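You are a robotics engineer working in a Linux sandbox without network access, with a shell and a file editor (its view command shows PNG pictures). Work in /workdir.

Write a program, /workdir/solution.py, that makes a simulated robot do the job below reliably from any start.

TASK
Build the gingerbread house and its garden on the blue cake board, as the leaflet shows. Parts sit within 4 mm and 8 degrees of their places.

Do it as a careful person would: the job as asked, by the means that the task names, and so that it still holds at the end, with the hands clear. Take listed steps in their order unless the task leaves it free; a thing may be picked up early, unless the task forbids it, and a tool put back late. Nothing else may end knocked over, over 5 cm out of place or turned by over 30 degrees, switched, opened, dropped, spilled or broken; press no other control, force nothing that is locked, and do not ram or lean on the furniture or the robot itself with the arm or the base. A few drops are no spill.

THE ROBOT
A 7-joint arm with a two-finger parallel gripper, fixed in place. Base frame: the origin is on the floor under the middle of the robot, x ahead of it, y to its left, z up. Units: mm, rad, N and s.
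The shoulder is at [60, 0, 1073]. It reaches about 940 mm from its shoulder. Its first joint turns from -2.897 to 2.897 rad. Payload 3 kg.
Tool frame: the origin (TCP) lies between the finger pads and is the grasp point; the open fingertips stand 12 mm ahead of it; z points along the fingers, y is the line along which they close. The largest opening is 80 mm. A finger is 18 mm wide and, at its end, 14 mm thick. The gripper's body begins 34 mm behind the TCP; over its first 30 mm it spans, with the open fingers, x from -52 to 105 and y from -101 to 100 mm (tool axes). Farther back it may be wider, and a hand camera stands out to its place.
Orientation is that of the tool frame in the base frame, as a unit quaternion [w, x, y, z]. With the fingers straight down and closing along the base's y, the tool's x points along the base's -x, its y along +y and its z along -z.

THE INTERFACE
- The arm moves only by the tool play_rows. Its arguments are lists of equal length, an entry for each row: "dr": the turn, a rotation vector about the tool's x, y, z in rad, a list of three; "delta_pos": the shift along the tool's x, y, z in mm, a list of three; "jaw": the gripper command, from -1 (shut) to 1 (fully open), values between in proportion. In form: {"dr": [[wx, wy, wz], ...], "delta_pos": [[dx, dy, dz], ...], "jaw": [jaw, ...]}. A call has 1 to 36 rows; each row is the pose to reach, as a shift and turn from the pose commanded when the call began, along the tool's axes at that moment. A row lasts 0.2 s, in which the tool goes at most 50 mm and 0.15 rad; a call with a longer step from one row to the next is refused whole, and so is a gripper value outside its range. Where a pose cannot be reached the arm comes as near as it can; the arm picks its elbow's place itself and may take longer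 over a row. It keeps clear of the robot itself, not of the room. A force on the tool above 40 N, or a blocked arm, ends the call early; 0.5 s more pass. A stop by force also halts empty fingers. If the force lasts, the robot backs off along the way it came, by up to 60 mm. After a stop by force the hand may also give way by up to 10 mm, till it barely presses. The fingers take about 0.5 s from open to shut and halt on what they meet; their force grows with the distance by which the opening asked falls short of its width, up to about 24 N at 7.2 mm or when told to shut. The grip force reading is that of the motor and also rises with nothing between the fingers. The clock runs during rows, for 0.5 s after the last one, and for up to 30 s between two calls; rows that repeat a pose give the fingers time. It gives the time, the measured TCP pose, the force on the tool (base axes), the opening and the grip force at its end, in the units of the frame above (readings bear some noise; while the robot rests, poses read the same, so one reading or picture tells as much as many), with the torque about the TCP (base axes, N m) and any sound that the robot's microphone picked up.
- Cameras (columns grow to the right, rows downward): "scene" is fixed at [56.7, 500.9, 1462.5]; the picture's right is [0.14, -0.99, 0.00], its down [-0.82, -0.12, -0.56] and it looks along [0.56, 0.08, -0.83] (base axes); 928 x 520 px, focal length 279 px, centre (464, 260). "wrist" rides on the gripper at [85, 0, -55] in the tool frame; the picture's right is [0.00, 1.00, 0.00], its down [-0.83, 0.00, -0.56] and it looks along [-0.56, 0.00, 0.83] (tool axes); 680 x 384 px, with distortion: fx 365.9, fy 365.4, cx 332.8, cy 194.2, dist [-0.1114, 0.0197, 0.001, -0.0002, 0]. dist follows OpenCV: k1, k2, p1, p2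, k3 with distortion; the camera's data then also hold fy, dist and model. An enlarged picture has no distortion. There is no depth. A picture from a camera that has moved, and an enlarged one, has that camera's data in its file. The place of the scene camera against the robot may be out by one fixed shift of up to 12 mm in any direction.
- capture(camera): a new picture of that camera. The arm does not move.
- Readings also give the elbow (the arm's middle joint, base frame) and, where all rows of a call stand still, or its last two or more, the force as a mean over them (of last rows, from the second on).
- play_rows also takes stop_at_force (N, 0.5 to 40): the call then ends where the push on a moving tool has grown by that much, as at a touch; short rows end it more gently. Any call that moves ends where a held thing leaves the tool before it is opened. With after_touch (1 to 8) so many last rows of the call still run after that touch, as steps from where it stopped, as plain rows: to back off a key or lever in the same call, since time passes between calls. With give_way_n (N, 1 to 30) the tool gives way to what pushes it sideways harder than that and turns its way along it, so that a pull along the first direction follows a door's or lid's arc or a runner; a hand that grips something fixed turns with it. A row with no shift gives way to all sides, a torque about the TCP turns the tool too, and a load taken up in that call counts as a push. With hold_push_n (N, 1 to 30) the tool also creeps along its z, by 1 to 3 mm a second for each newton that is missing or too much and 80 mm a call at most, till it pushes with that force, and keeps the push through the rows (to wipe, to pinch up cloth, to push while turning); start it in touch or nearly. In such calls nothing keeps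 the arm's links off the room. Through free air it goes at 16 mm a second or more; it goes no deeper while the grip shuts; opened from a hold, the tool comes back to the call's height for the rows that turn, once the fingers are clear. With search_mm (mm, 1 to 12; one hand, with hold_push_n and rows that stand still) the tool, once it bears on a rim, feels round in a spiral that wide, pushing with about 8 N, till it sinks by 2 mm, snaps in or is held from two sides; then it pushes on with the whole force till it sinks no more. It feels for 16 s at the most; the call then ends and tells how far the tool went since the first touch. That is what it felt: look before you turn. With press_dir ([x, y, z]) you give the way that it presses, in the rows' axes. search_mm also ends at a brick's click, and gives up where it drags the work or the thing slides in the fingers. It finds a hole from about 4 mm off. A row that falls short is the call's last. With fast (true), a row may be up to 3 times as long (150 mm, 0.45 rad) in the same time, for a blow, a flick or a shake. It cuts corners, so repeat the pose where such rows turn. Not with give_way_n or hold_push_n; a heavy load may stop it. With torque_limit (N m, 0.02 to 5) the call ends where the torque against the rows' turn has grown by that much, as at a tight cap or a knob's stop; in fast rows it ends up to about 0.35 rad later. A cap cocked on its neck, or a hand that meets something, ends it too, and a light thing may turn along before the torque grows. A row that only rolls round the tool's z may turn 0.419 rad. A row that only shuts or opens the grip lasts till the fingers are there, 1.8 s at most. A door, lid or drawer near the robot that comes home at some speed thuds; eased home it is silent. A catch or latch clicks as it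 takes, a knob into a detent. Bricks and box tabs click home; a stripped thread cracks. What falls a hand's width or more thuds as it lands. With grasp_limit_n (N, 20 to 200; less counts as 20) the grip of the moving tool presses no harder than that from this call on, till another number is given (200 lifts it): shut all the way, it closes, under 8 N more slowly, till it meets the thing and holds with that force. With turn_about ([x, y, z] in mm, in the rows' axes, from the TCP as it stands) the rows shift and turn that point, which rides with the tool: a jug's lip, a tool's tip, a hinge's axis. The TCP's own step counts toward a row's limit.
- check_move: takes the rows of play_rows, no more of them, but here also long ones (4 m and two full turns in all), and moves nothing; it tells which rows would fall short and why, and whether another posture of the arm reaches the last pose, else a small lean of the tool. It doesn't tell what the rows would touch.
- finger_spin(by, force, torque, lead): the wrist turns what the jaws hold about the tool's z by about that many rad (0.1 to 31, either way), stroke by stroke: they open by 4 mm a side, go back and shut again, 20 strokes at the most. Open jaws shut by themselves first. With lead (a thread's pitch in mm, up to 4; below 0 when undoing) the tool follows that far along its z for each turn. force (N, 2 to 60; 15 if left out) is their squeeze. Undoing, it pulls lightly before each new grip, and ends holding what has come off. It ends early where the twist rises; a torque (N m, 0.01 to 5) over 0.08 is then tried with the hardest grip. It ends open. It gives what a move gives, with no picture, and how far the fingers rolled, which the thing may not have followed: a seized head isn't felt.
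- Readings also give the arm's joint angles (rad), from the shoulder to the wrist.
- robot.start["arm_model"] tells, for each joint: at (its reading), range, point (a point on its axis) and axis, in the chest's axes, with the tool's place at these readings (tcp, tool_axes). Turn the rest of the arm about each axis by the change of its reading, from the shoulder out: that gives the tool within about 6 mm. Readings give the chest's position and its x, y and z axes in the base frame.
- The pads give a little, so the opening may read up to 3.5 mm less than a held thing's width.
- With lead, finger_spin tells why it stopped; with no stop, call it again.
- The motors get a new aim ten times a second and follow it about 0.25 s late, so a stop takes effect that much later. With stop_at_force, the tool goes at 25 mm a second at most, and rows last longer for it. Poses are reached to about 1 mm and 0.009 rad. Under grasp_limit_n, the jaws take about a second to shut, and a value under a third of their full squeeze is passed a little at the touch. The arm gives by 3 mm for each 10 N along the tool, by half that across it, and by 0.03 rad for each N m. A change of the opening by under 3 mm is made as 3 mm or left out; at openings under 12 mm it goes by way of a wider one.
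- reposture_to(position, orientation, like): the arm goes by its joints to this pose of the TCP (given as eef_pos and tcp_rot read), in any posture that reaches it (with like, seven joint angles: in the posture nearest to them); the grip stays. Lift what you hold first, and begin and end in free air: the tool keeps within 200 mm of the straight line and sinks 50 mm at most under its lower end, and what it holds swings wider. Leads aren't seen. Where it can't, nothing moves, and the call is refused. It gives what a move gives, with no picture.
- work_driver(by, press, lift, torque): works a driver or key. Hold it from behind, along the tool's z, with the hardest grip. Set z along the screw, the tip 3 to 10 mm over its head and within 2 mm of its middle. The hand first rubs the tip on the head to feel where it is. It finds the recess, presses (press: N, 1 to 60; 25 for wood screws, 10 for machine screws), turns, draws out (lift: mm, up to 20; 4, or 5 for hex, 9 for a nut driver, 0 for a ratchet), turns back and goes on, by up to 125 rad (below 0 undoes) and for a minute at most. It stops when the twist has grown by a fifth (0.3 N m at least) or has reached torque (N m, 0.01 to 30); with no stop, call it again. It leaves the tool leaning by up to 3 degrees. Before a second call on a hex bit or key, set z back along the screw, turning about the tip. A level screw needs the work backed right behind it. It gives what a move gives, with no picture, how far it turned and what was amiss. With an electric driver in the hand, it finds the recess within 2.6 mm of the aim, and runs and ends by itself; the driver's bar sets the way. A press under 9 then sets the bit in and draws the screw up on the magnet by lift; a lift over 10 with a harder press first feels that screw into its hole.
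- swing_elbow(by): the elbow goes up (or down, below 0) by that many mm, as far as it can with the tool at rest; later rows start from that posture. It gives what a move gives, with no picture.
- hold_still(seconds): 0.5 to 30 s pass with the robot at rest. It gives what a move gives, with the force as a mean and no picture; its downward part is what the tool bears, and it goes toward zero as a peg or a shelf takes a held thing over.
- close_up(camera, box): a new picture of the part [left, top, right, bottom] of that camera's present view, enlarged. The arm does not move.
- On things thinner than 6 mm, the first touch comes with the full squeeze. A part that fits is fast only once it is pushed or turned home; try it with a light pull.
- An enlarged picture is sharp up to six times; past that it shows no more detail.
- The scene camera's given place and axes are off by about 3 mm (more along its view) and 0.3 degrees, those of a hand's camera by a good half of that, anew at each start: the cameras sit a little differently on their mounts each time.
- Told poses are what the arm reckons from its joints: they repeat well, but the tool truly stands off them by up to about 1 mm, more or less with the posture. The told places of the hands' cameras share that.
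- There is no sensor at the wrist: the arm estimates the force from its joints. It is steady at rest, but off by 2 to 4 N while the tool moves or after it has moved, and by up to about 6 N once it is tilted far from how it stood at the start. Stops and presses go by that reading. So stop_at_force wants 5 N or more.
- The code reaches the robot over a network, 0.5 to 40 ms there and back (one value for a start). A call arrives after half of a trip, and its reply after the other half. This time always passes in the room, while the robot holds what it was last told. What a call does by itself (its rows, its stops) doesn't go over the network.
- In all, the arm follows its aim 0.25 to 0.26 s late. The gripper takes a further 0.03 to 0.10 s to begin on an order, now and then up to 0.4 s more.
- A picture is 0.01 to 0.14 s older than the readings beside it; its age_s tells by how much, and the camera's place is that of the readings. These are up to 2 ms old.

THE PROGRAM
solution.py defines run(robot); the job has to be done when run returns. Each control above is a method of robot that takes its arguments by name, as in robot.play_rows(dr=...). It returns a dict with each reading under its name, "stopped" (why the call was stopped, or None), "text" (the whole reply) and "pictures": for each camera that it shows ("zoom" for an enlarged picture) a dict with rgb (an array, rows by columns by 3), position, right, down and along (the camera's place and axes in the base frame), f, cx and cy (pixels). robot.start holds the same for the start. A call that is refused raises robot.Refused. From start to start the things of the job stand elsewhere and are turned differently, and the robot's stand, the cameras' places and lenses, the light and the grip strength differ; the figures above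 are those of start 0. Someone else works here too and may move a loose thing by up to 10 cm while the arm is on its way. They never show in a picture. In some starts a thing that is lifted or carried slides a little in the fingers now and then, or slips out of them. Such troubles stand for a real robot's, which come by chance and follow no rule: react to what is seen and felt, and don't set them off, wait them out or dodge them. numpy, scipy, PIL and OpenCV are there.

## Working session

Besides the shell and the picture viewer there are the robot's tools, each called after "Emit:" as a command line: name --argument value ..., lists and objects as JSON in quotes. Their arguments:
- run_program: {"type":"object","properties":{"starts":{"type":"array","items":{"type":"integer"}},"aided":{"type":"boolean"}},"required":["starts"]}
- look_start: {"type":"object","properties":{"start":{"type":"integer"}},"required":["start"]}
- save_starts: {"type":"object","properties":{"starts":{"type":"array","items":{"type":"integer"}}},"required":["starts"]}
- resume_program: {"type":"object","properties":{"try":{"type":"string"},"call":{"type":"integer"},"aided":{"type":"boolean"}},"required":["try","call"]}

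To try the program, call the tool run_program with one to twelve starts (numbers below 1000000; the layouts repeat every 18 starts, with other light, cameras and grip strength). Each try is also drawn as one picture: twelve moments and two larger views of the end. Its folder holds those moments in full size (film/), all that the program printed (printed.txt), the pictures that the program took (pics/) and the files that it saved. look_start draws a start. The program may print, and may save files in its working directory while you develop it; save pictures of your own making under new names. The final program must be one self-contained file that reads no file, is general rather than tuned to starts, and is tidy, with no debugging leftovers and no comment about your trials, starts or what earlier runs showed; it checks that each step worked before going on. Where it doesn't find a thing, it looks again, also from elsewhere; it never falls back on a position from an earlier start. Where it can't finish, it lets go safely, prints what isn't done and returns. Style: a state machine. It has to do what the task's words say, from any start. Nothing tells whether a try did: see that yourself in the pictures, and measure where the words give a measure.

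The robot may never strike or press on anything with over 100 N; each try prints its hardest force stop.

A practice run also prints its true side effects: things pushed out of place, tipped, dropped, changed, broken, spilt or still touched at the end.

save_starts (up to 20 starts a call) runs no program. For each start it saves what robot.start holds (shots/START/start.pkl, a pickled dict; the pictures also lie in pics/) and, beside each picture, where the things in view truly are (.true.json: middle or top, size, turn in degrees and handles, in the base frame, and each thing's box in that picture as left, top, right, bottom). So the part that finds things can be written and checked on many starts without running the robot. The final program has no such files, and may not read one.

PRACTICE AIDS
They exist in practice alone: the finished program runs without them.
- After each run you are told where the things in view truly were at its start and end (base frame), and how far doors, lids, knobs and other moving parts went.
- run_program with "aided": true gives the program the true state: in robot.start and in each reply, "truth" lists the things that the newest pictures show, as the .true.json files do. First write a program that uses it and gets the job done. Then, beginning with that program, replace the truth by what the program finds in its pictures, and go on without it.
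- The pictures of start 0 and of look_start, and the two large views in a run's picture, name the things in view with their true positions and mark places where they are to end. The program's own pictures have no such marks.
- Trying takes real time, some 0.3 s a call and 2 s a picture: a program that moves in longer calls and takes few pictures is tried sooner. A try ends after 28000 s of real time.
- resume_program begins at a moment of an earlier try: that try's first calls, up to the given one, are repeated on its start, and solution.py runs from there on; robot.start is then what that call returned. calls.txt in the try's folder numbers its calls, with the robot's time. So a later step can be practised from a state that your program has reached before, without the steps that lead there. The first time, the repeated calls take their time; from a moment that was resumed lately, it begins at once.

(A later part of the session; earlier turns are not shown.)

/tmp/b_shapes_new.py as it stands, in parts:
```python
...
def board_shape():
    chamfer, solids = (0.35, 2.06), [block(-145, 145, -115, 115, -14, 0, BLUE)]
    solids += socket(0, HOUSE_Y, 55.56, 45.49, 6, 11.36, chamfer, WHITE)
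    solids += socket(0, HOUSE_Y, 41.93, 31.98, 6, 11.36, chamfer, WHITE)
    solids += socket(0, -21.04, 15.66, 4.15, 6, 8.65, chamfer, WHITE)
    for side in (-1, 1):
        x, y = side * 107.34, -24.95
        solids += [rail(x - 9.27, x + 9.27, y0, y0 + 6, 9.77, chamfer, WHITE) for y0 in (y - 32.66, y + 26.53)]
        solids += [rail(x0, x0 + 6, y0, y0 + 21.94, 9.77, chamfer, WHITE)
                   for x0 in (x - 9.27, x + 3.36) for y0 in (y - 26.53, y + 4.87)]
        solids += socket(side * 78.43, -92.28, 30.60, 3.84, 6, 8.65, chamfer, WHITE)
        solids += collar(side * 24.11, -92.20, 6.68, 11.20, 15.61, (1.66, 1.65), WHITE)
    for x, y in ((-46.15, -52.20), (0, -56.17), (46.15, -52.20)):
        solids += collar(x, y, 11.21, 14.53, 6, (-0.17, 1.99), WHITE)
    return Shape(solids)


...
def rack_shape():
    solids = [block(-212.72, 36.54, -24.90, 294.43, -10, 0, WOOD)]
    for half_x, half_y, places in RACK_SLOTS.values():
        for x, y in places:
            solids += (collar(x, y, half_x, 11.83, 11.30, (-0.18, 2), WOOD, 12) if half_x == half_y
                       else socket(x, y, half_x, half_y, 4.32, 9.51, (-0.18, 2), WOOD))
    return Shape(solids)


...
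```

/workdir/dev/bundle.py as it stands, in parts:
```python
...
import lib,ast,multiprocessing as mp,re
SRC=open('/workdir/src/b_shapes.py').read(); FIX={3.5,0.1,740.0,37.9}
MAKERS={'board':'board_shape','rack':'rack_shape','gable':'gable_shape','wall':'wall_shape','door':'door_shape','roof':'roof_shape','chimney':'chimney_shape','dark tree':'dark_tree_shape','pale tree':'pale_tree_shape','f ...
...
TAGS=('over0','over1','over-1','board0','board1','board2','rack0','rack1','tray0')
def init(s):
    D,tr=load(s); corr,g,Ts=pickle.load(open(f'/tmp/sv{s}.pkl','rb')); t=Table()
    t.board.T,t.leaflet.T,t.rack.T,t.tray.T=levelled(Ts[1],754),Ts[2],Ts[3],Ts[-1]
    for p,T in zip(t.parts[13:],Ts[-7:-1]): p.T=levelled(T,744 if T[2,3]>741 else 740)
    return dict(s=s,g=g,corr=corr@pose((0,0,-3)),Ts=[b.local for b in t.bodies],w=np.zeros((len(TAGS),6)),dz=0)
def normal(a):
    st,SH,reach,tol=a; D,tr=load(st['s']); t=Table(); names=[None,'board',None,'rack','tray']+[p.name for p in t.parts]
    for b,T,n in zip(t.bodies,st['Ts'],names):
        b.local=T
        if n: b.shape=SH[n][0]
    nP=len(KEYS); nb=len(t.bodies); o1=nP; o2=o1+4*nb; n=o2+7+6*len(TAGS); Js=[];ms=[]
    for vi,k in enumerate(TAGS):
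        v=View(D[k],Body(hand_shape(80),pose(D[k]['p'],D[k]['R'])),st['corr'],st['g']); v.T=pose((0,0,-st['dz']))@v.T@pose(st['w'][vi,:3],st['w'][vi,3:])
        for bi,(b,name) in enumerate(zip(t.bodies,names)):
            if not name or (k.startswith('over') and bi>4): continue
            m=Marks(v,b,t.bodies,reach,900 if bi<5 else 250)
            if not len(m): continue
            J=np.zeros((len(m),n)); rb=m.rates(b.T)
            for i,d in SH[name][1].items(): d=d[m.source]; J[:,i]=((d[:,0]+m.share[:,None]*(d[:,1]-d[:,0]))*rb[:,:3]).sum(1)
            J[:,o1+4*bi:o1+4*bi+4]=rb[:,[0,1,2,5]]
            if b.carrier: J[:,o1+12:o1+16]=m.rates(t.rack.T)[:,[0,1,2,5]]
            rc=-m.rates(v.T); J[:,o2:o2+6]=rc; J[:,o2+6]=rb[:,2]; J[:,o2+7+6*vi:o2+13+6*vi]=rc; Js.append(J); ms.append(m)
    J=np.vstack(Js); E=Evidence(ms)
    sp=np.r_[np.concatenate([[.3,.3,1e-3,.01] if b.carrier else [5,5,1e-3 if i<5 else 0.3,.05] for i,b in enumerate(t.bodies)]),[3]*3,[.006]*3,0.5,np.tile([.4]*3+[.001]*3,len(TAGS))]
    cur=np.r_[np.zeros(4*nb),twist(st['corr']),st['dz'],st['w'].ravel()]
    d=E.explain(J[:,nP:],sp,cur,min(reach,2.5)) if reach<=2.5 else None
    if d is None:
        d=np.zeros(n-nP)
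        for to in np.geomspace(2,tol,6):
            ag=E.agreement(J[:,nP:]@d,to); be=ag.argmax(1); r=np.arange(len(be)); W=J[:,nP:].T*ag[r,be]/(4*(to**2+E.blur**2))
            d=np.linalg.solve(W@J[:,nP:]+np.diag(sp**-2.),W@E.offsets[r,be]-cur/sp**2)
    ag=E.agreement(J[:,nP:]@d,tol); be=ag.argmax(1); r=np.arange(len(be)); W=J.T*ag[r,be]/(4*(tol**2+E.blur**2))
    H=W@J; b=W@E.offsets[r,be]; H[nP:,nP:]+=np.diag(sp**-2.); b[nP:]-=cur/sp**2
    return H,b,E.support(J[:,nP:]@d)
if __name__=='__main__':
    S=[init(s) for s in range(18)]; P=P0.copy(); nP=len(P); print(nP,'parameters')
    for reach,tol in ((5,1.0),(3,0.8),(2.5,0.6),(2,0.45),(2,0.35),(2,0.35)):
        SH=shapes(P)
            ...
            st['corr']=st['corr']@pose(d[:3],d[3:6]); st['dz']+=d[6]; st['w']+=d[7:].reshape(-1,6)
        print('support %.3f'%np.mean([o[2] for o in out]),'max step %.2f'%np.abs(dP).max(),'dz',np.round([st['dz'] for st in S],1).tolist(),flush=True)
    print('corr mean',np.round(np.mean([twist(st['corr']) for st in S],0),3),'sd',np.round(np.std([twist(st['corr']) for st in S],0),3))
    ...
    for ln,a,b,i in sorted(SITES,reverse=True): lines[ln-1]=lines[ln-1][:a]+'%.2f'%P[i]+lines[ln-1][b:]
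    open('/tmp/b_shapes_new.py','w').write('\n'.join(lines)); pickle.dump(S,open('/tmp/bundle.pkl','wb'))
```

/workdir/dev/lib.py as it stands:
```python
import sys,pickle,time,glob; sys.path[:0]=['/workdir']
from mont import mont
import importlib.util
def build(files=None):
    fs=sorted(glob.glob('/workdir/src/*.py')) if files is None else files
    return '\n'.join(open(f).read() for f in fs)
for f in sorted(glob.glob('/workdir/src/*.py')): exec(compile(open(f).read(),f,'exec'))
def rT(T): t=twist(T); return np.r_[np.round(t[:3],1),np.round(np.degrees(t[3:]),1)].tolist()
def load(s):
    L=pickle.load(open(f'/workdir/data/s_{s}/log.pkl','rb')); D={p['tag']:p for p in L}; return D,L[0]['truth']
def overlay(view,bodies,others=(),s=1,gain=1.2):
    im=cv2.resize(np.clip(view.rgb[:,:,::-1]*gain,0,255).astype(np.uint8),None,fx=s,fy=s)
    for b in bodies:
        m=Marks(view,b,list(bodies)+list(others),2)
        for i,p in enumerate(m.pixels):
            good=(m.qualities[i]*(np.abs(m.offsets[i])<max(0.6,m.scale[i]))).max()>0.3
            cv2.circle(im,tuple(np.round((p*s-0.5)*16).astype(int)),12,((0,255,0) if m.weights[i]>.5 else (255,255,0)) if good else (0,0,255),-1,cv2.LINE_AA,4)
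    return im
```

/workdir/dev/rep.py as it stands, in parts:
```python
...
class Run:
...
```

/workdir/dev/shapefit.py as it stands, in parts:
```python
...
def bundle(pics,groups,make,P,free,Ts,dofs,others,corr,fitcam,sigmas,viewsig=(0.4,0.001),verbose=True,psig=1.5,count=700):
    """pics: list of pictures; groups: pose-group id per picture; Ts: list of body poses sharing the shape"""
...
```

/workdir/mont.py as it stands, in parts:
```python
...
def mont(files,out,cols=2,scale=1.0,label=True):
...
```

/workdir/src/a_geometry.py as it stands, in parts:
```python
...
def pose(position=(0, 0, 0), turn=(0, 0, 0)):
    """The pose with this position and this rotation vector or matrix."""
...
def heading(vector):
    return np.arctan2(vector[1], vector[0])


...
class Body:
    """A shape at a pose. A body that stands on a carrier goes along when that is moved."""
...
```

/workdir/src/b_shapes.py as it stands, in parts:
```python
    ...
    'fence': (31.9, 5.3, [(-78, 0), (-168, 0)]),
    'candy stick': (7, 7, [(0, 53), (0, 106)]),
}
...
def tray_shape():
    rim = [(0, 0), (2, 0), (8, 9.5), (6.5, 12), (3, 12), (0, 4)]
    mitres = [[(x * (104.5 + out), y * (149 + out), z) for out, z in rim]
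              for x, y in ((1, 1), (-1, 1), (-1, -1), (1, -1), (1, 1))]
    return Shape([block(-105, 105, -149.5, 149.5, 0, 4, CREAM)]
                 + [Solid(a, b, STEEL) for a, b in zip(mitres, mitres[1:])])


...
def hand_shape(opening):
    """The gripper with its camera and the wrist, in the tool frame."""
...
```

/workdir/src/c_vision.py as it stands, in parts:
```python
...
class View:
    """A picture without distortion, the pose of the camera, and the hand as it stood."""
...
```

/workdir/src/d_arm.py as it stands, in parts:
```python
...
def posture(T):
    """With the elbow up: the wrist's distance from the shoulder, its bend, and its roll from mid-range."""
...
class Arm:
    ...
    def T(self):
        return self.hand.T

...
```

View /workdir/m.png

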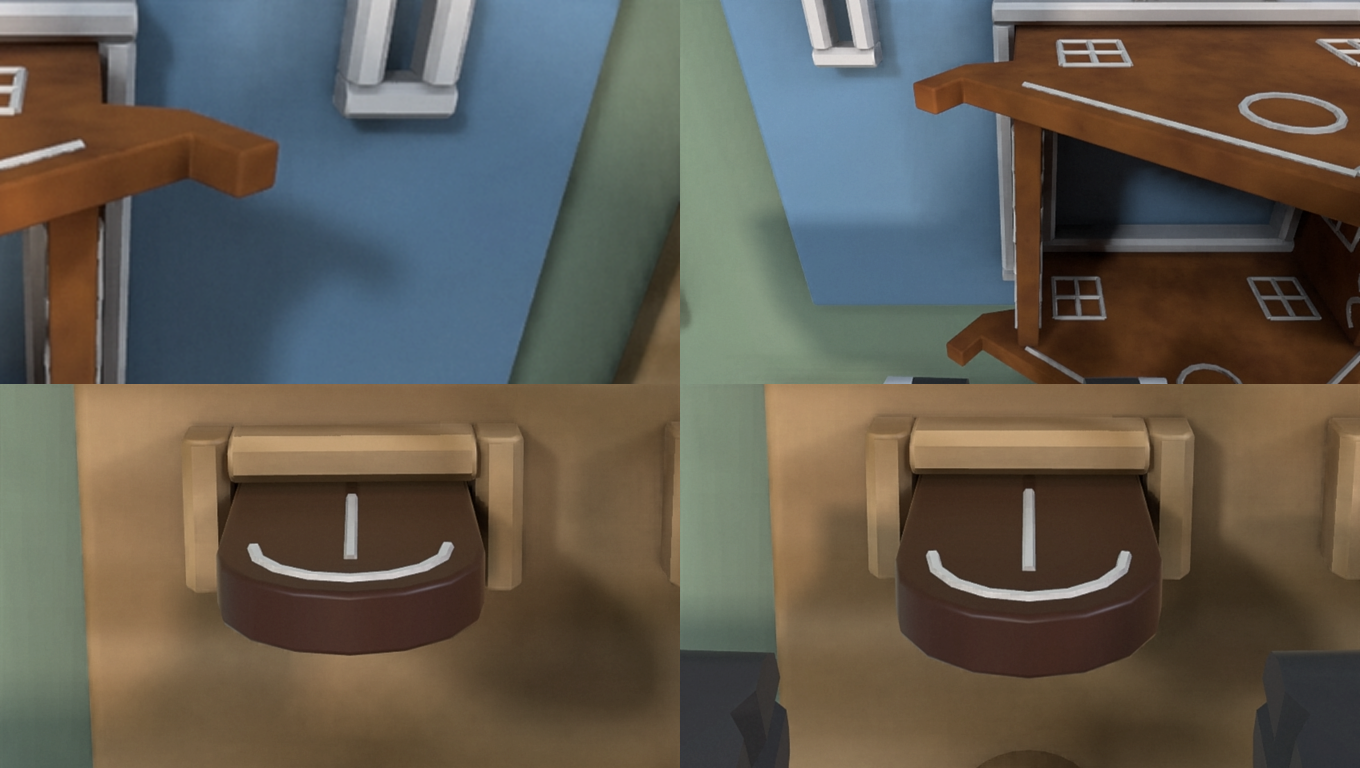

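```bash
cd /workdir; export OMP_NUM_THREADS=1; python3 - <<'E'
s=open('/tmp/b_shapes_new.py').read()
s=s.replace("(0.35, 2.06)","(1.5, 2.06)").replace(", 6, 11.36",", 6.01, 11.36").replace(", 6, 8.65",", 6.01, 8.65").replace("y0 + 6,","y0 + 6.01,").replace("x0 + 6,","x0 + 6.01,")
s=s.replace("6, (-0.17, 1.99)","6.02, (1.2, 1.65)").replace("(1.66, 1.65)","(1.66, 1.95)").replace("(-0.18, 2)","(1.3, 2.01)").replace("(7, 7, [","(7.2, 7.2, [")
open('/workdir/src/b_shapes.py','w').write(s)
s=open('/workdir/dev/bundle.py').read()
s=s.replace("SRC=open(","""exec(open('/workdir/src/c_vision.py').read().replace('.sum(1) < 0.6','.sum(1) < 0.88'),vars(lib)); from lib import *
def load(s):
    if s<18:
        D,tr=lib.load(s); return [(k,D[k],i) for i,k in enumerate(TAGS)]
    L=[p for p in pickle.load(open('/workdir/runs/%s_start4/log.pkl'%{18:'003',19:'004'}[s],'rb')) if 'rgb' in p and round(p['f'])!=366]
    out=[];g=-1
    for p in L:
        if 'full' in p['tag']: g+=1
        out.append((p['tag'],dict(p,p=(0,0,-900),R=np.eye(3)),g))
    return out
SRC=open(""",1)
s=s.replace("D,tr=load(s); corr,g,Ts=pickle.load(open(f'/tmp/sv{s}.pkl','rb'))","corr,g,Ts=pickle.load(open(f'/tmp/sv{s if s<18 else 4}.pkl','rb'))")
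s=s.replace("D,tr=load(st['s']);","D=load(st['s']);").replace("for vi,k in enumerate(TAGS):","for k,pic,vi in D:").replace("View(D[k],Body(hand_shape(80),pose(D[k]['p'],D[k]['R']))","View(pic,Body(hand_shape(80),pose(pic['p'],pic['R']))")
s=s.replace("if not len(m): continue","if not len(m): continue\n            if v.focal<400: m.weights=m.weights*0.3")
s=s.replace("S=[init(s) for s in range(18)]","S=pickle.load(open('/tmp/bundle.pkl','rb'))[:18]; S+=[dict(S[4],s=k,w=S[4]['w']*0) for k in (18,19)]")
s=s.replace("for reach,tol in ((5,1.0),(3,0.8),(2.5,0.6),(2,0.45),(2,0.35),(2,0.35))","for reach,tol in ((3,0.8),(2.5,0.6),(2,0.45),(2,0.35),(2,0.3),(2,0.25),(2,0.25))").replace("open('/tmp/bundle.pkl','wb')","open('/tmp/bundle2.pkl','wb')")
s=s.replace("'dz',np.round([st['dz'] for st in S],1).tolist()","np.round([o[2] for o in out[18:]],2)")
open('/workdir/dev/bundle.py','w').write(s)
E
time python3 dev/bundle.py; sed -n 12,130p /tmp/b_shapes_new.py | grep  '[0-9]\.[0-9]'
```

```text
143 parameters
support 0.695 max step 0.67 [0.75 0.74]
support 0.709 max step 0.43 [0.78 0.76]
support 0.714 max step 0.55 [0.77 0.76]
support 0.716 max step 0.34 [0.77 0.76]
support 0.716 max step 0.31 [0.77 0.76]
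support 0.716 max step 0.31 [0.77 0.76]
support 0.718 max step 0.30 [0.77 0.76]
corr mean [-0.224  0.581 -0.977 -0.    -0.    -0.001] sd [7.250e-01 1.049e+00 2.013e+00 1.000e-03 2.000e-03 2.000e-03]
HOUSE_Y = 40.30                 # the middle of the house on the board
ROOF_PITCH = rad(37.9)
EAVE = (66.49, 53.17)           # where a gable's slope meets its hook
    chamfer, solids = (0.32, 0.71), [block(-145, 145, -115, 115, -14, 0, BLUE)]
    solids += socket(0, HOUSE_Y, 55.95, 45.88, 5.32, 11.92, chamfer, WHITE)
    solids += socket(0, HOUSE_Y, 42.23, 32.24, 5.32, 11.92, chamfer, WHITE)
    solids += socket(0, -21.50, 16.15, 4.27, 5.32, 9.00, chamfer, WHITE)
        x, y = side * 107.31, -24.77
        solids += [rail(x - 9.06, x + 9.06, y0, y0 + 5.32, 10.11, chamfer, WHITE) for y0 in (y - 32.81, y + 26.77)]
        solids += [rail(x0, x0 + 5.32, y0, y0 + 21.93, 10.11, chamfer, WHITE)
                   for x0 in (x - 9.06, x + 3.71) for y0 in (y - 26.77, y + 4.60)]
        solids += socket(side * 78.34, -92.26, 31.12, 4.24, 5.32, 9.00, chamfer, WHITE)
        solids += collar(side * 24.10, -92.20, 6.50, 11.38, 15.17, (0.96, 1.68), WHITE)
    for x, y in ((-46.18, -52.13), (0, -56.16), (46.18, -52.13)):
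        solids += collar(x, y, 11.13, 14.75, 6.04, (0.20, 0.53), WHITE)
    hook = [(66.68, 43.88), (76.77, 56.53), (71.70, 59.99), EAVE]
    outlines = [symmetric([(54.74, 0), (54.74, 40.95)]), symmetric([(54.74, 40.95), hook[0], EAVE, (0, 105)]),
    strokes = [[(-52.74, 58.30), (0, 99.86), (52.74, 58.30)], arc(0, 74.77, 9.04, 0, 2 * np.pi, 12),
               *window(-35.03, 35.73, 7.99, 10.04), *window(35.03, 35.73, 7.99, 10.04)]
    return Shape([slab(outline, -3.5, 3.5, GINGER) for outline in outlines], piping(strokes, 3.84))
    return Shape([block(-37, 37, -3.5, 3.5, 0, 58, GINGER)], piping(window(0, 31.59, 13.03, 9.96), 3.72))
    outline = [(-14.65, 0), (14.65, 0)] + arc(0, 32.20, 14.65, 0, np.pi, 8)
    strokes = [arc(0, 31.59, 11.20, 0, np.pi, 6), [(0, 10), (0, 35)]]
    return Shape([slab(outline, -3.5, 3.5, CHOCOLATE)], piping(strokes, 3.41))
    solids = [block(-41.33, 41.33, -60, 60, 0, 6.14, GINGER), block(-4.23, 20.78, -13.61, 13.61, 6.14, 24.79, GINGER),
              block(-6.18, 23.01, -15.15, 15.15, 24.79, 25.88, WHITE)]
    rows = [[(x + 7 * abs(np.sin(np.pi * k / 4)), 4 * k - 56, 6.95) for k in range(29)]
            for x in np.arange(-33.88, 30, 15)]
    leg = [(0, 13.00), (20.83, 0), (20.83, 15.95), (13.76, 21.55), (0, 21.55)]
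    solids = [slab(outline, -12.77, 12.77, RED)
              for outline in (leg, mirrored(leg), symmetric([(13.76, 21.55), (13.76, 42.90)]))]
    return Shape(solids + [block(-14.98, 14.98, -13.92, 13.92, 42.90, 45.25, WHITE)],
    strokes = [[(side * 7.19, z), (side * x, z - 3)] for side in (-1, 1)
               for x, z in ((22, 16.60), (18, 33.50), (14, 52.99))]
    return Shape([slab(outline, -3, 3, material) for outline in outlines], piping(strokes, 2.65))
    return tree_shape([[(26, 0), (26, 10.72), (16.78, 28.13)], [(21.70, 28.13), (18.96, 34.13)]],
                      [[(3.71, 34.13), (18.96, 34.13), (12.02, 48.24), (3.71, 48.24)],
                       [(3.71, 48.24), (16.78, 48.24), (9.37, 70), (3.71, 70)]], DARK_GREEN)
    return tree_shape([[(18.56, 36.04), (12.02, 48.24)], [(16.78, 48.24), (9.37, 70), (2.19, 78)]],
                      [[(3.71, 0), (26, 0), (26, 10.72), (16.78, 28.13), (3.71, 28.13)],
                       [(3.71, 28.13), (21.70, 28.13), (18.56, 36.04), (3.71, 36.04)]], PALE_GREEN)
    return Shape(lathed([(9.82, 0), (9.86, 9.19), (9.65, 13.46), (7.08, 19.03)], material))
    half = 29.84 / 4
    solids = [slab([(x - half, 0), (x + half, 0), (x + half, 30.47), (x, 34.86), (x - half, 30.47)], -3.5, 3.5, PINK)
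    return Shape(solids, piping([[(-27, 20.31), (27, 20.31)]] + [[(x, 9), (x, 29)] for x in pickets], 4))
    'gable': (57.33, 5.55, [(-68, 212), (-108, 265)]),
    'wall': (39.47, 5.55, [(-32, 159), (-144, 159)]),
    'door': (17.17, 5.55, [(0, 0)]),
    'dark tree': (28.10, 5.10, [(-78, 53), (-168, 53)]),
    'pale tree': (28.10, 5.10, [(-78, 106), (-168, 106)]),
    'fence': (32.15, 5.55, [(-78, 0), (-168, 0)]),
    'candy stick': (7.81, 7.81, [(0, 53), (0, 106)]),
    solids = [block(-212.65, 36.51, -24.78, 294.42, -10, 0, WOOD)]
            solids += (collar(x, y, half_x, 11.98, 11.31, (0.08, 1.97), WOOD, 12) if half_x == half_y
                       else socket(x, y, half_x, half_y, 4.40, 9.70, (0.08, 1.97), WOOD))
    rim = [(0, 0), (2, 0), (8, 8.31), (8.31, 12), (3, 12), (0, 4)]
    mitres = [[(x * (104.90 + out), y * (149 + out), z) for out, z in rim]
real	2m50.712s
user	4m21.628s
sys	0m22.278s
```

```bash
cd /workdir; export OMP_NUM_THREADS=1; python3 - <<'E'
import sys; sys.path[:0]=['/workdir/dev']
from rep import *
L=[p for p in pickle.load(open('/workdir/runs/003_start4/log.pkl','rb')) if 'rgb' in p and p['f']>400]
mont([p['rgb'][:,:,::-1].copy() for p in [L[i] for i in (2,3,10,14)]],'/workdir/m.png',2,1)
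E
```

```text
(no output)
```

View /workdir/m.png

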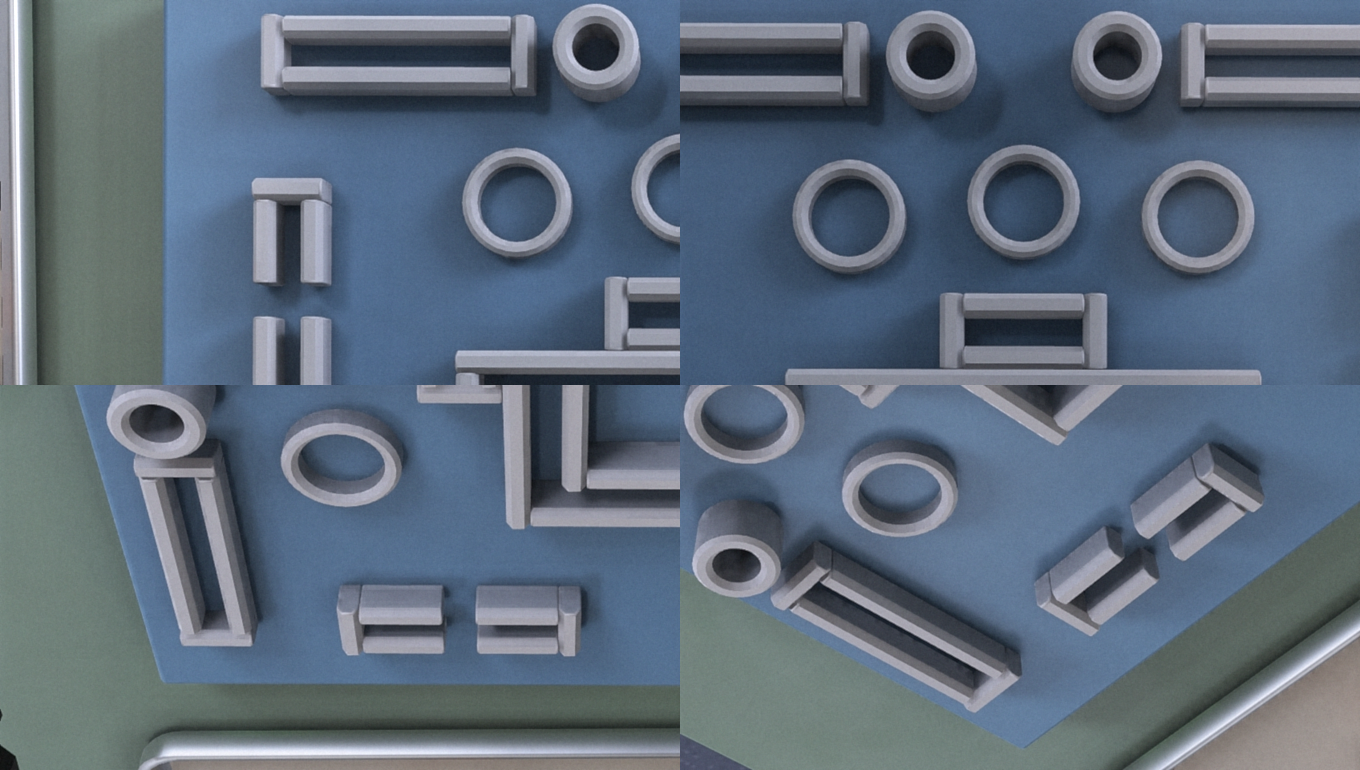

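```bash
cd /workdir; export OMP_NUM_THREADS=1; python3 - <<'E'
s=open('/tmp/b_shapes_new.py').read()
s=s.replace("(0.32, 0.71)","(2, 2)").replace("5.32","6").replace("(0.96, 1.68)","(1.5, 2)").replace("(0.20, 0.53)","(1.25, 1.5)").replace("(0.08, 1.97)","(1.5, 2)").replace("4.40","5").replace("(8, 8.31), (8.31, 12)","(8, 9.5), (6.5, 12)")
s=s.replace("55.95, 45.88","55.6, 45.55").replace("42.23, 32.24","41.9, 31.9").replace("3.71) for","3.4) for").replace("9.06","9.4").replace("16.15, 4.27","15.7, 3.95").replace("31.12, 4.24","30.7, 3.96")
open('/workdir/src/b_shapes.py','w').write(s)
s=open('/workdir/dev/bundle.py').read()
s=s.replace("'.sum(1) < 0.88'","'.sum(1) < 0.6'").replace("FIX={3.5,","FIX={1.5,1.25,9.5,6.5,3.5,").replace("((3,0.8),(2.5,0.6),","((2.5,0.6),").replace("(2,0.25),(2,0.25))","(2,0.3))")
open('/workdir/dev/bundle.py','w').write(s)
E
sed -i 's/6\.50, 11.38/6.55, 11.38/' src/b_shapes.py; time python3 dev/bundle.py; sed -n 12,130p /tmp/b_shapes_new.py | grep  '[0-9]\.[0-9]' | sed -n '1,14p;40,60p'
```

```text
131 parameters
support 0.707 max step 0.70 [0.77 0.73]
support 0.715 max step 0.24 [0.79 0.75]
support 0.717 max step 0.19 [0.79 0.75]
support 0.717 max step 0.13 [0.79 0.76]
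support 0.716 max step 0.09 [0.79 0.76]
corr mean [-0.255  0.536 -0.989 -0.    -0.    -0.001] sd [7.090e-01 1.092e+00 2.034e+00 1.000e-03 2.000e-03 2.000e-03]
HOUSE_Y = 40.52                 # the middle of the house on the board
ROOF_PITCH = rad(37.9)
EAVE = (66.50, 53.16)           # where a gable's slope meets its hook
    solids += socket(0, HOUSE_Y, 55.59, 45.60, 6, 12.54, chamfer, WHITE)
    solids += socket(0, HOUSE_Y, 41.91, 31.91, 6, 12.54, chamfer, WHITE)
    solids += socket(0, -21.22, 15.80, 4.02, 6, 9.36, chamfer, WHITE)
        x, y = side * 107.48, -24.88
        solids += [rail(x - 9.23, x + 9.23, y0, y0 + 6, 10.54, chamfer, WHITE) for y0 in (y - 32.72, y + 26.61)]
        solids += [rail(x0, x0 + 6, y0, y0 + 21.83, 10.54, chamfer, WHITE)
                   for x0 in (x - 9.23, x + 3.39) for y0 in (y - 26.61, y + 4.71)]
        solids += socket(side * 78.42, -92.25, 30.79, 3.85, 6, 9.36, chamfer, WHITE)
        solids += collar(side * 24.11, -92.21, 6.47, 11.41, 15.34, (1.5, 2), WHITE)
    for x, y in ((-46.20, -52.08), (0, -56.10), (46.20, -52.08)):
        solids += collar(x, y, 11.13, 14.80, 6.79, (1.25, 1.5), WHITE)
                       [(3.72, 28.34), (21.68, 28.34), (18.54, 36.00), (3.72, 36.00)]], PALE_GREEN)
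    return Shape(lathed([(9.82, 0), (9.87, 8.54), (9.68, 13.30), (7.27, 18.77)], material))
    half = 29.86 / 4
    solids = [slab([(x - half, 0), (x + half, 0), (x + half, 30.46), (x, 34.90), (x - half, 30.46)], -3.5, 3.5, PINK)
    return Shape(solids, piping([[(-27, 20.48), (27, 20.48)]] + [[(x, 9), (x, 29)] for x in pickets], 4))
    'gable': (56.99, 5.12, [(-68, 212), (-108, 265)]),
    'wall': (39.21, 5.12, [(-32, 159), (-144, 159)]),
    'door': (17.04, 5.12, [(0, 0)]),
    'dark tree': (27.84, 4.74, [(-78, 53), (-168, 53)]),
    'pale tree': (27.84, 4.74, [(-78, 106), (-168, 106)]),
    'fence': (31.92, 5.12, [(-78, 0), (-168, 0)]),
    'candy stick': (7.13, 7.13, [(0, 53), (0, 106)]),
    solids = [block(-212.65, 36.56, -24.84, 294.41, -10, 0, WOOD)]
            solids += (collar(x, y, half_x, 12.07, 12.07, (1.5, 2), WOOD, 12) if half_x == half_y
                       else socket(x, y, half_x, half_y, 5, 10.58, (1.5, 2), WOOD))
    rim = [(0, 0), (2, 0), (8, 9.5), (6.5, 12), (3, 12), (0, 4)]
    mitres = [[(x * (105.86 + out), y * (149 + out), z) for out, z in rim]
real	1m55.763s
user	2m59.075s
sys	0m14.190s
```

```bash
cd /workdir; export OMP_NUM_THREADS=1; cat > /tmp/a.py <<'E'
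import sys; sys.path[:0]=['/workdir/dev']
from rep import *
r=Run('013')
def TT(d): return pose(d['eef_pos'],Rotation.from_quat(np.roll(d['tcp_rot'],-1)).as_matrix())
last=None
for i,e in r.C.items():
    if e[2]=='play_rows':
        last=TT(e[4])
        if len(e[3]['jaw'])>12 and i<190: print(i,np.round(e[4]['joint angles'],2).tolist(),np.round(posture(last),2).tolist(),round(e[4]['joint angles'][6]+.785,2))
    if e[2]=='check_move' and i in(162,163,164):
        print(i,e[4]['text'][:330])
        for p,w in zip(e[3]['delta_pos'],e[3]['dr']): T=last@pose(p,w); print('    ',np.round(T[:3,3]).tolist(),np.round(T[:3,2],2).tolist(),round(np.degrees(heading(-T[:3,0]))),np.round(posture(T),2).tolist())
E
python3 /tmp/a.py
```

```text
4 [1.09, -0.12, -0.38, 2.11, -0.04, 1.4, 0.03] [492.3, 1.39, 0.78] 0.82
7 [1.04, -0.52, -0.33, 2.56, -0.27, 0.7, 0.2] [361.6, 0.67, 0.79] 0.99
10 [1.24, 0.2, -0.65, 2.33, 0.19, 0.67, -1.34] [432.78, 0.66, -0.42] -0.56
13 [1.26, 0.64, -0.68, 1.67, 0.33, 1.48, -0.23] [591.87, 1.44, 0.79] 0.55
16 [1.83, 0.31, -1.03, 2.31, 0.4, 0.72, 0.92] [434.99, 0.67, 1.99] 1.7
19 [1.53, -0.55, -1.25, 2.11, -0.44, 1.49, 0.39] [485.84, 1.39, 0.78] 1.18
22 [2.13, -0.18, -0.8, 2.12, -0.11, 1.4, 0.11] [488.84, 1.39, 0.79] 0.89
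27 [1.72, 0.59, -0.63, 1.81, 0.44, 0.89, -1.49] [560.54, 0.83, -0.43] -0.71
34 [1.66, 0.71, -0.56, 1.81, 0.52, 0.77, -1.54] [560.34, 0.7, -0.44] -0.75
40 [1.46, 0.4, -0.75, 2.24, 0.43, 0.65, -1.98] [453.48, 0.6, -0.88] -1.19
67 [1.6, 0.76, -0.54, 1.5, 0.44, 1.0, -1.42] [624.18, 0.95, -0.41] -0.64
73 [1.57, 0.87, -0.5, 1.49, 0.49, 0.91, -1.45] [623.69, 0.84, -0.41] -0.67
81 [1.31, 0.6, -0.64, 1.91, 0.49, 0.79, -1.98] [536.2, 0.72, -0.88] -1.19
95 [1.71, 0.49, -0.6, 2.08, 0.43, 0.7, -1.53] [497.31, 0.65, -0.46] -0.75
111 [1.7, 0.57, -0.95, 2.07, 0.64, 0.82, -0.44] [493.01, 0.69, 0.77] 0.35
119 [1.59, 0.71, -0.8, 2.05, 0.78, 0.71, -0.5] [494.14, 0.54, 0.8] 0.28
133 [1.78, 0.58, -0.53, 1.89, 0.41, 0.78, -1.34] [542.35, 0.73, -0.3] -0.56
143 [1.48, 0.58, -0.92, 2.04, 0.64, 0.83, -0.6] [502.57, 0.71, 0.6] 0.18
162 would fall short: row 8 (row 8: joint 7 at its end (1 is at the shoulder); short by 72.0 mm and 0.017 rad; another posture of the arm reaches the last pose)
     [225.0, 392.0, 849.0] [-0.15, -0.15, -0.98] 45 [379.28, 0.68, 1.05]
     [225.0, 392.0, 779.0] [-0.15, -0.15, -0.98] 45 [386.37, 0.51, 1.02]
     [225.0, 392.0, 849.0] [-0.15, -0.15, -0.98] 45 [379.28, 0.68, 1.05]
     [284.0, 377.0, 850.0] [-0.07, -0.08, -0.99] 91 [372.27, 0.56, 0.19]
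     [343.0, 362.0, 850.0] [-0.0, -0.0, -1.0] 136 [372.16, 0.44, -0.68]
     [402.0, 347.0, 851.0] [0.07, 0.07, -0.99] -179 [379.45, 0.32, -1.59]
     [461.0, 332.0, 851.0] [0.14, 0.15, -0.98] -134 [394.23, 0.2, -2.56]
     [461.0, 332.0, 781.0] [0.14, 0.15, -0.98] -134 [406.8, 0.05, -2.65]
163 would fall short: row 8 (row 8: joint 7 at its end (1 is at the shoulder); short by 72.0 mm and 0.017 rad; another posture of the arm reaches the last pose)
     [228.0, 394.0, 854.0] [-0.15, -0.15, -0.98] 45 [383.04, 0.7, 1.05]
     [228.0, 394.0, 784.0] [-0.15, -0.15, -0.98] 45 [389.16, 0.52, 1.02]
     [228.0, 394.0, 854.0] [-0.15, -0.15, -0.98] 45 [383.04, 0.7, 1.05]
     [286.0, 378.0, 855.0] [-0.07, -0.08, -0.99] 91 [374.14, 0.58, 0.19]
     [343.0, 362.0, 855.0] [-0.0, -0.0, -1.0] 136 [371.99, 0.45, -0.68]
     [401.0, 346.0, 856.0] [0.07, 0.07, -0.99] -179 [377.16, 0.33, -1.59]
     [459.0, 329.0, 856.0] [0.14, 0.15, -0.98] -134 [389.83, 0.21, -2.56]
     [459.0, 329.0, 786.0] [0.14, 0.15, -0.98] -134 [401.68, 0.05, -2.65]
164 every row is in reach
     [228.0, 395.0, 854.0] [-0.26, -0.27, -0.93] 45 [420.25, 0.92, 1.0]
     [228.0, 395.0, 784.0] [-0.26, -0.27, -0.93] 45 [425.3, 0.76, 0.97]
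     [228.0, 395.0, 854.0] [-0.26, -0.27, -0.93] 45 [420.25, 0.92, 1.0]
     [286.0, 378.0, 855.0] [-0.14, -0.14, -0.98] 91 [392.84, 0.7, 0.17]
     [343.0, 362.0, 855.0] [-0.0, 0.0, -1.0] 136 [371.96, 0.45, -0.69]
     [401.0, 345.0, 856.0] [0.13, 0.14, -0.98] -179 [360.94, 0.19, -1.6]
     [458.0, 329.0, 856.0] [0.26, 0.27, -0.93] -134 [362.75, -0.09, -2.2]
     [458.0, 329.0, 786.0] [0.26, 0.27, -0.93] -134 [380.11, -0.24, -2.34]
167 [2.09, 0.39, -0.95, 2.34, 0.52, 1.02, -0.05] [420.96, 0.92, 1.0] 0.73
181 [1.62, 0.32, -0.64, 2.51, 0.5, 0.41, -1.82] [373.29, 0.36, -0.69] -1.04
182 [0.5, 0.38, 0.22, 2.53, 0.26, -0.15, -3.52] [370.97, -0.16, -2.28] -2.74
```

```bash
cd /workdir; export OMP_NUM_THREADS=1; sed -n 38,100p /tmp/b_shapes_new.py | grep  '[0-9]\.[0-9]'
```

```text
    strokes = [[(-52.74, 58.30), (0, 99.85), (52.74, 58.30)], arc(0, 74.77, 9.05, 0, 2 * np.pi, 12),
               *window(-35.05, 35.71, 7.99, 10.04), *window(35.05, 35.71, 7.99, 10.04)]
    return Shape([slab(outline, -3.5, 3.5, GINGER) for outline in outlines], piping(strokes, 3.84))
    return Shape([block(-37, 37, -3.5, 3.5, 0, 58, GINGER)], piping(window(0, 31.53, 13.04, 9.96), 3.69))
    outline = [(-14.66, 0), (14.66, 0)] + arc(0, 32.18, 14.66, 0, np.pi, 8)
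    strokes = [arc(0, 31.82, 11.11, 0, np.pi, 6), [(0, 10), (0, 35)]]
    return Shape([slab(outline, -3.5, 3.5, CHOCOLATE)], piping(strokes, 3.43))
    solids = [block(-41.34, 41.34, -60, 60, 0, 6.14, GINGER), block(-4.24, 20.81, -13.58, 13.58, 6.14, 24.80, GINGER),
              block(-6.19, 23.01, -15.15, 15.15, 24.80, 25.86, WHITE)]
    rows = [[(x + 7 * abs(np.sin(np.pi * k / 4)), 4 * k - 56, 6.96) for k in range(29)]
            for x in np.arange(-33.88, 30, 15)]
    leg = [(0, 13.37), (20.79, 0), (20.79, 16.34), (13.76, 21.63), (0, 21.63)]
    solids = [slab(outline, -12.79, 12.79, RED)
              for outline in (leg, mirrored(leg), symmetric([(13.76, 21.63), (13.76, 43.04)]))]
    return Shape(solids + [block(-14.99, 14.99, -13.93, 13.93, 43.04, 45.34, WHITE)],
    strokes = [[(side * 7.19, z), (side * x, z - 3)] for side in (-1, 1)
               for x, z in ((22, 16.60), (18, 33.50), (14, 52.99))]
    return Shape([slab(outline, -3, 3, material) for outline in outlines], piping(strokes, 2.65))
    return tree_shape([[(26, 0), (26, 10.77), (16.74, 28.34)], [(21.68, 28.34), (18.98, 34.10)]],
                      [[(3.72, 34.10), (18.98, 34.10), (11.98, 48.51), (3.72, 48.51)],
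                       [(3.72, 48.51), (16.74, 48.51), (9.34, 70), (3.72, 70)]], DARK_GREEN)
    return tree_shape([[(18.54, 36.00), (11.98, 48.51)], [(16.74, 48.51), (9.34, 70), (2.23, 78)]],
                      [[(3.72, 0), (26, 0), (26, 10.77), (16.74, 28.34), (3.72, 28.34)],
                       [(3.72, 28.34), (21.68, 28.34), (18.54, 36.00), (3.72, 36.00)]], PALE_GREEN)
    return Shape(lathed([(9.82, 0), (9.87, 8.54), (9.68, 13.30), (7.27, 18.77)], material))
    half = 29.86 / 4
    solids = [slab([(x - half, 0), (x + half, 0), (x + half, 30.46), (x, 34.90), (x - half, 30.46)], -3.5, 3.5, PINK)
    return Shape(solids, piping([[(-27, 20.48), (27, 20.48)]] + [[(x, 9), (x, 29)] for x in pickets], 4))
```

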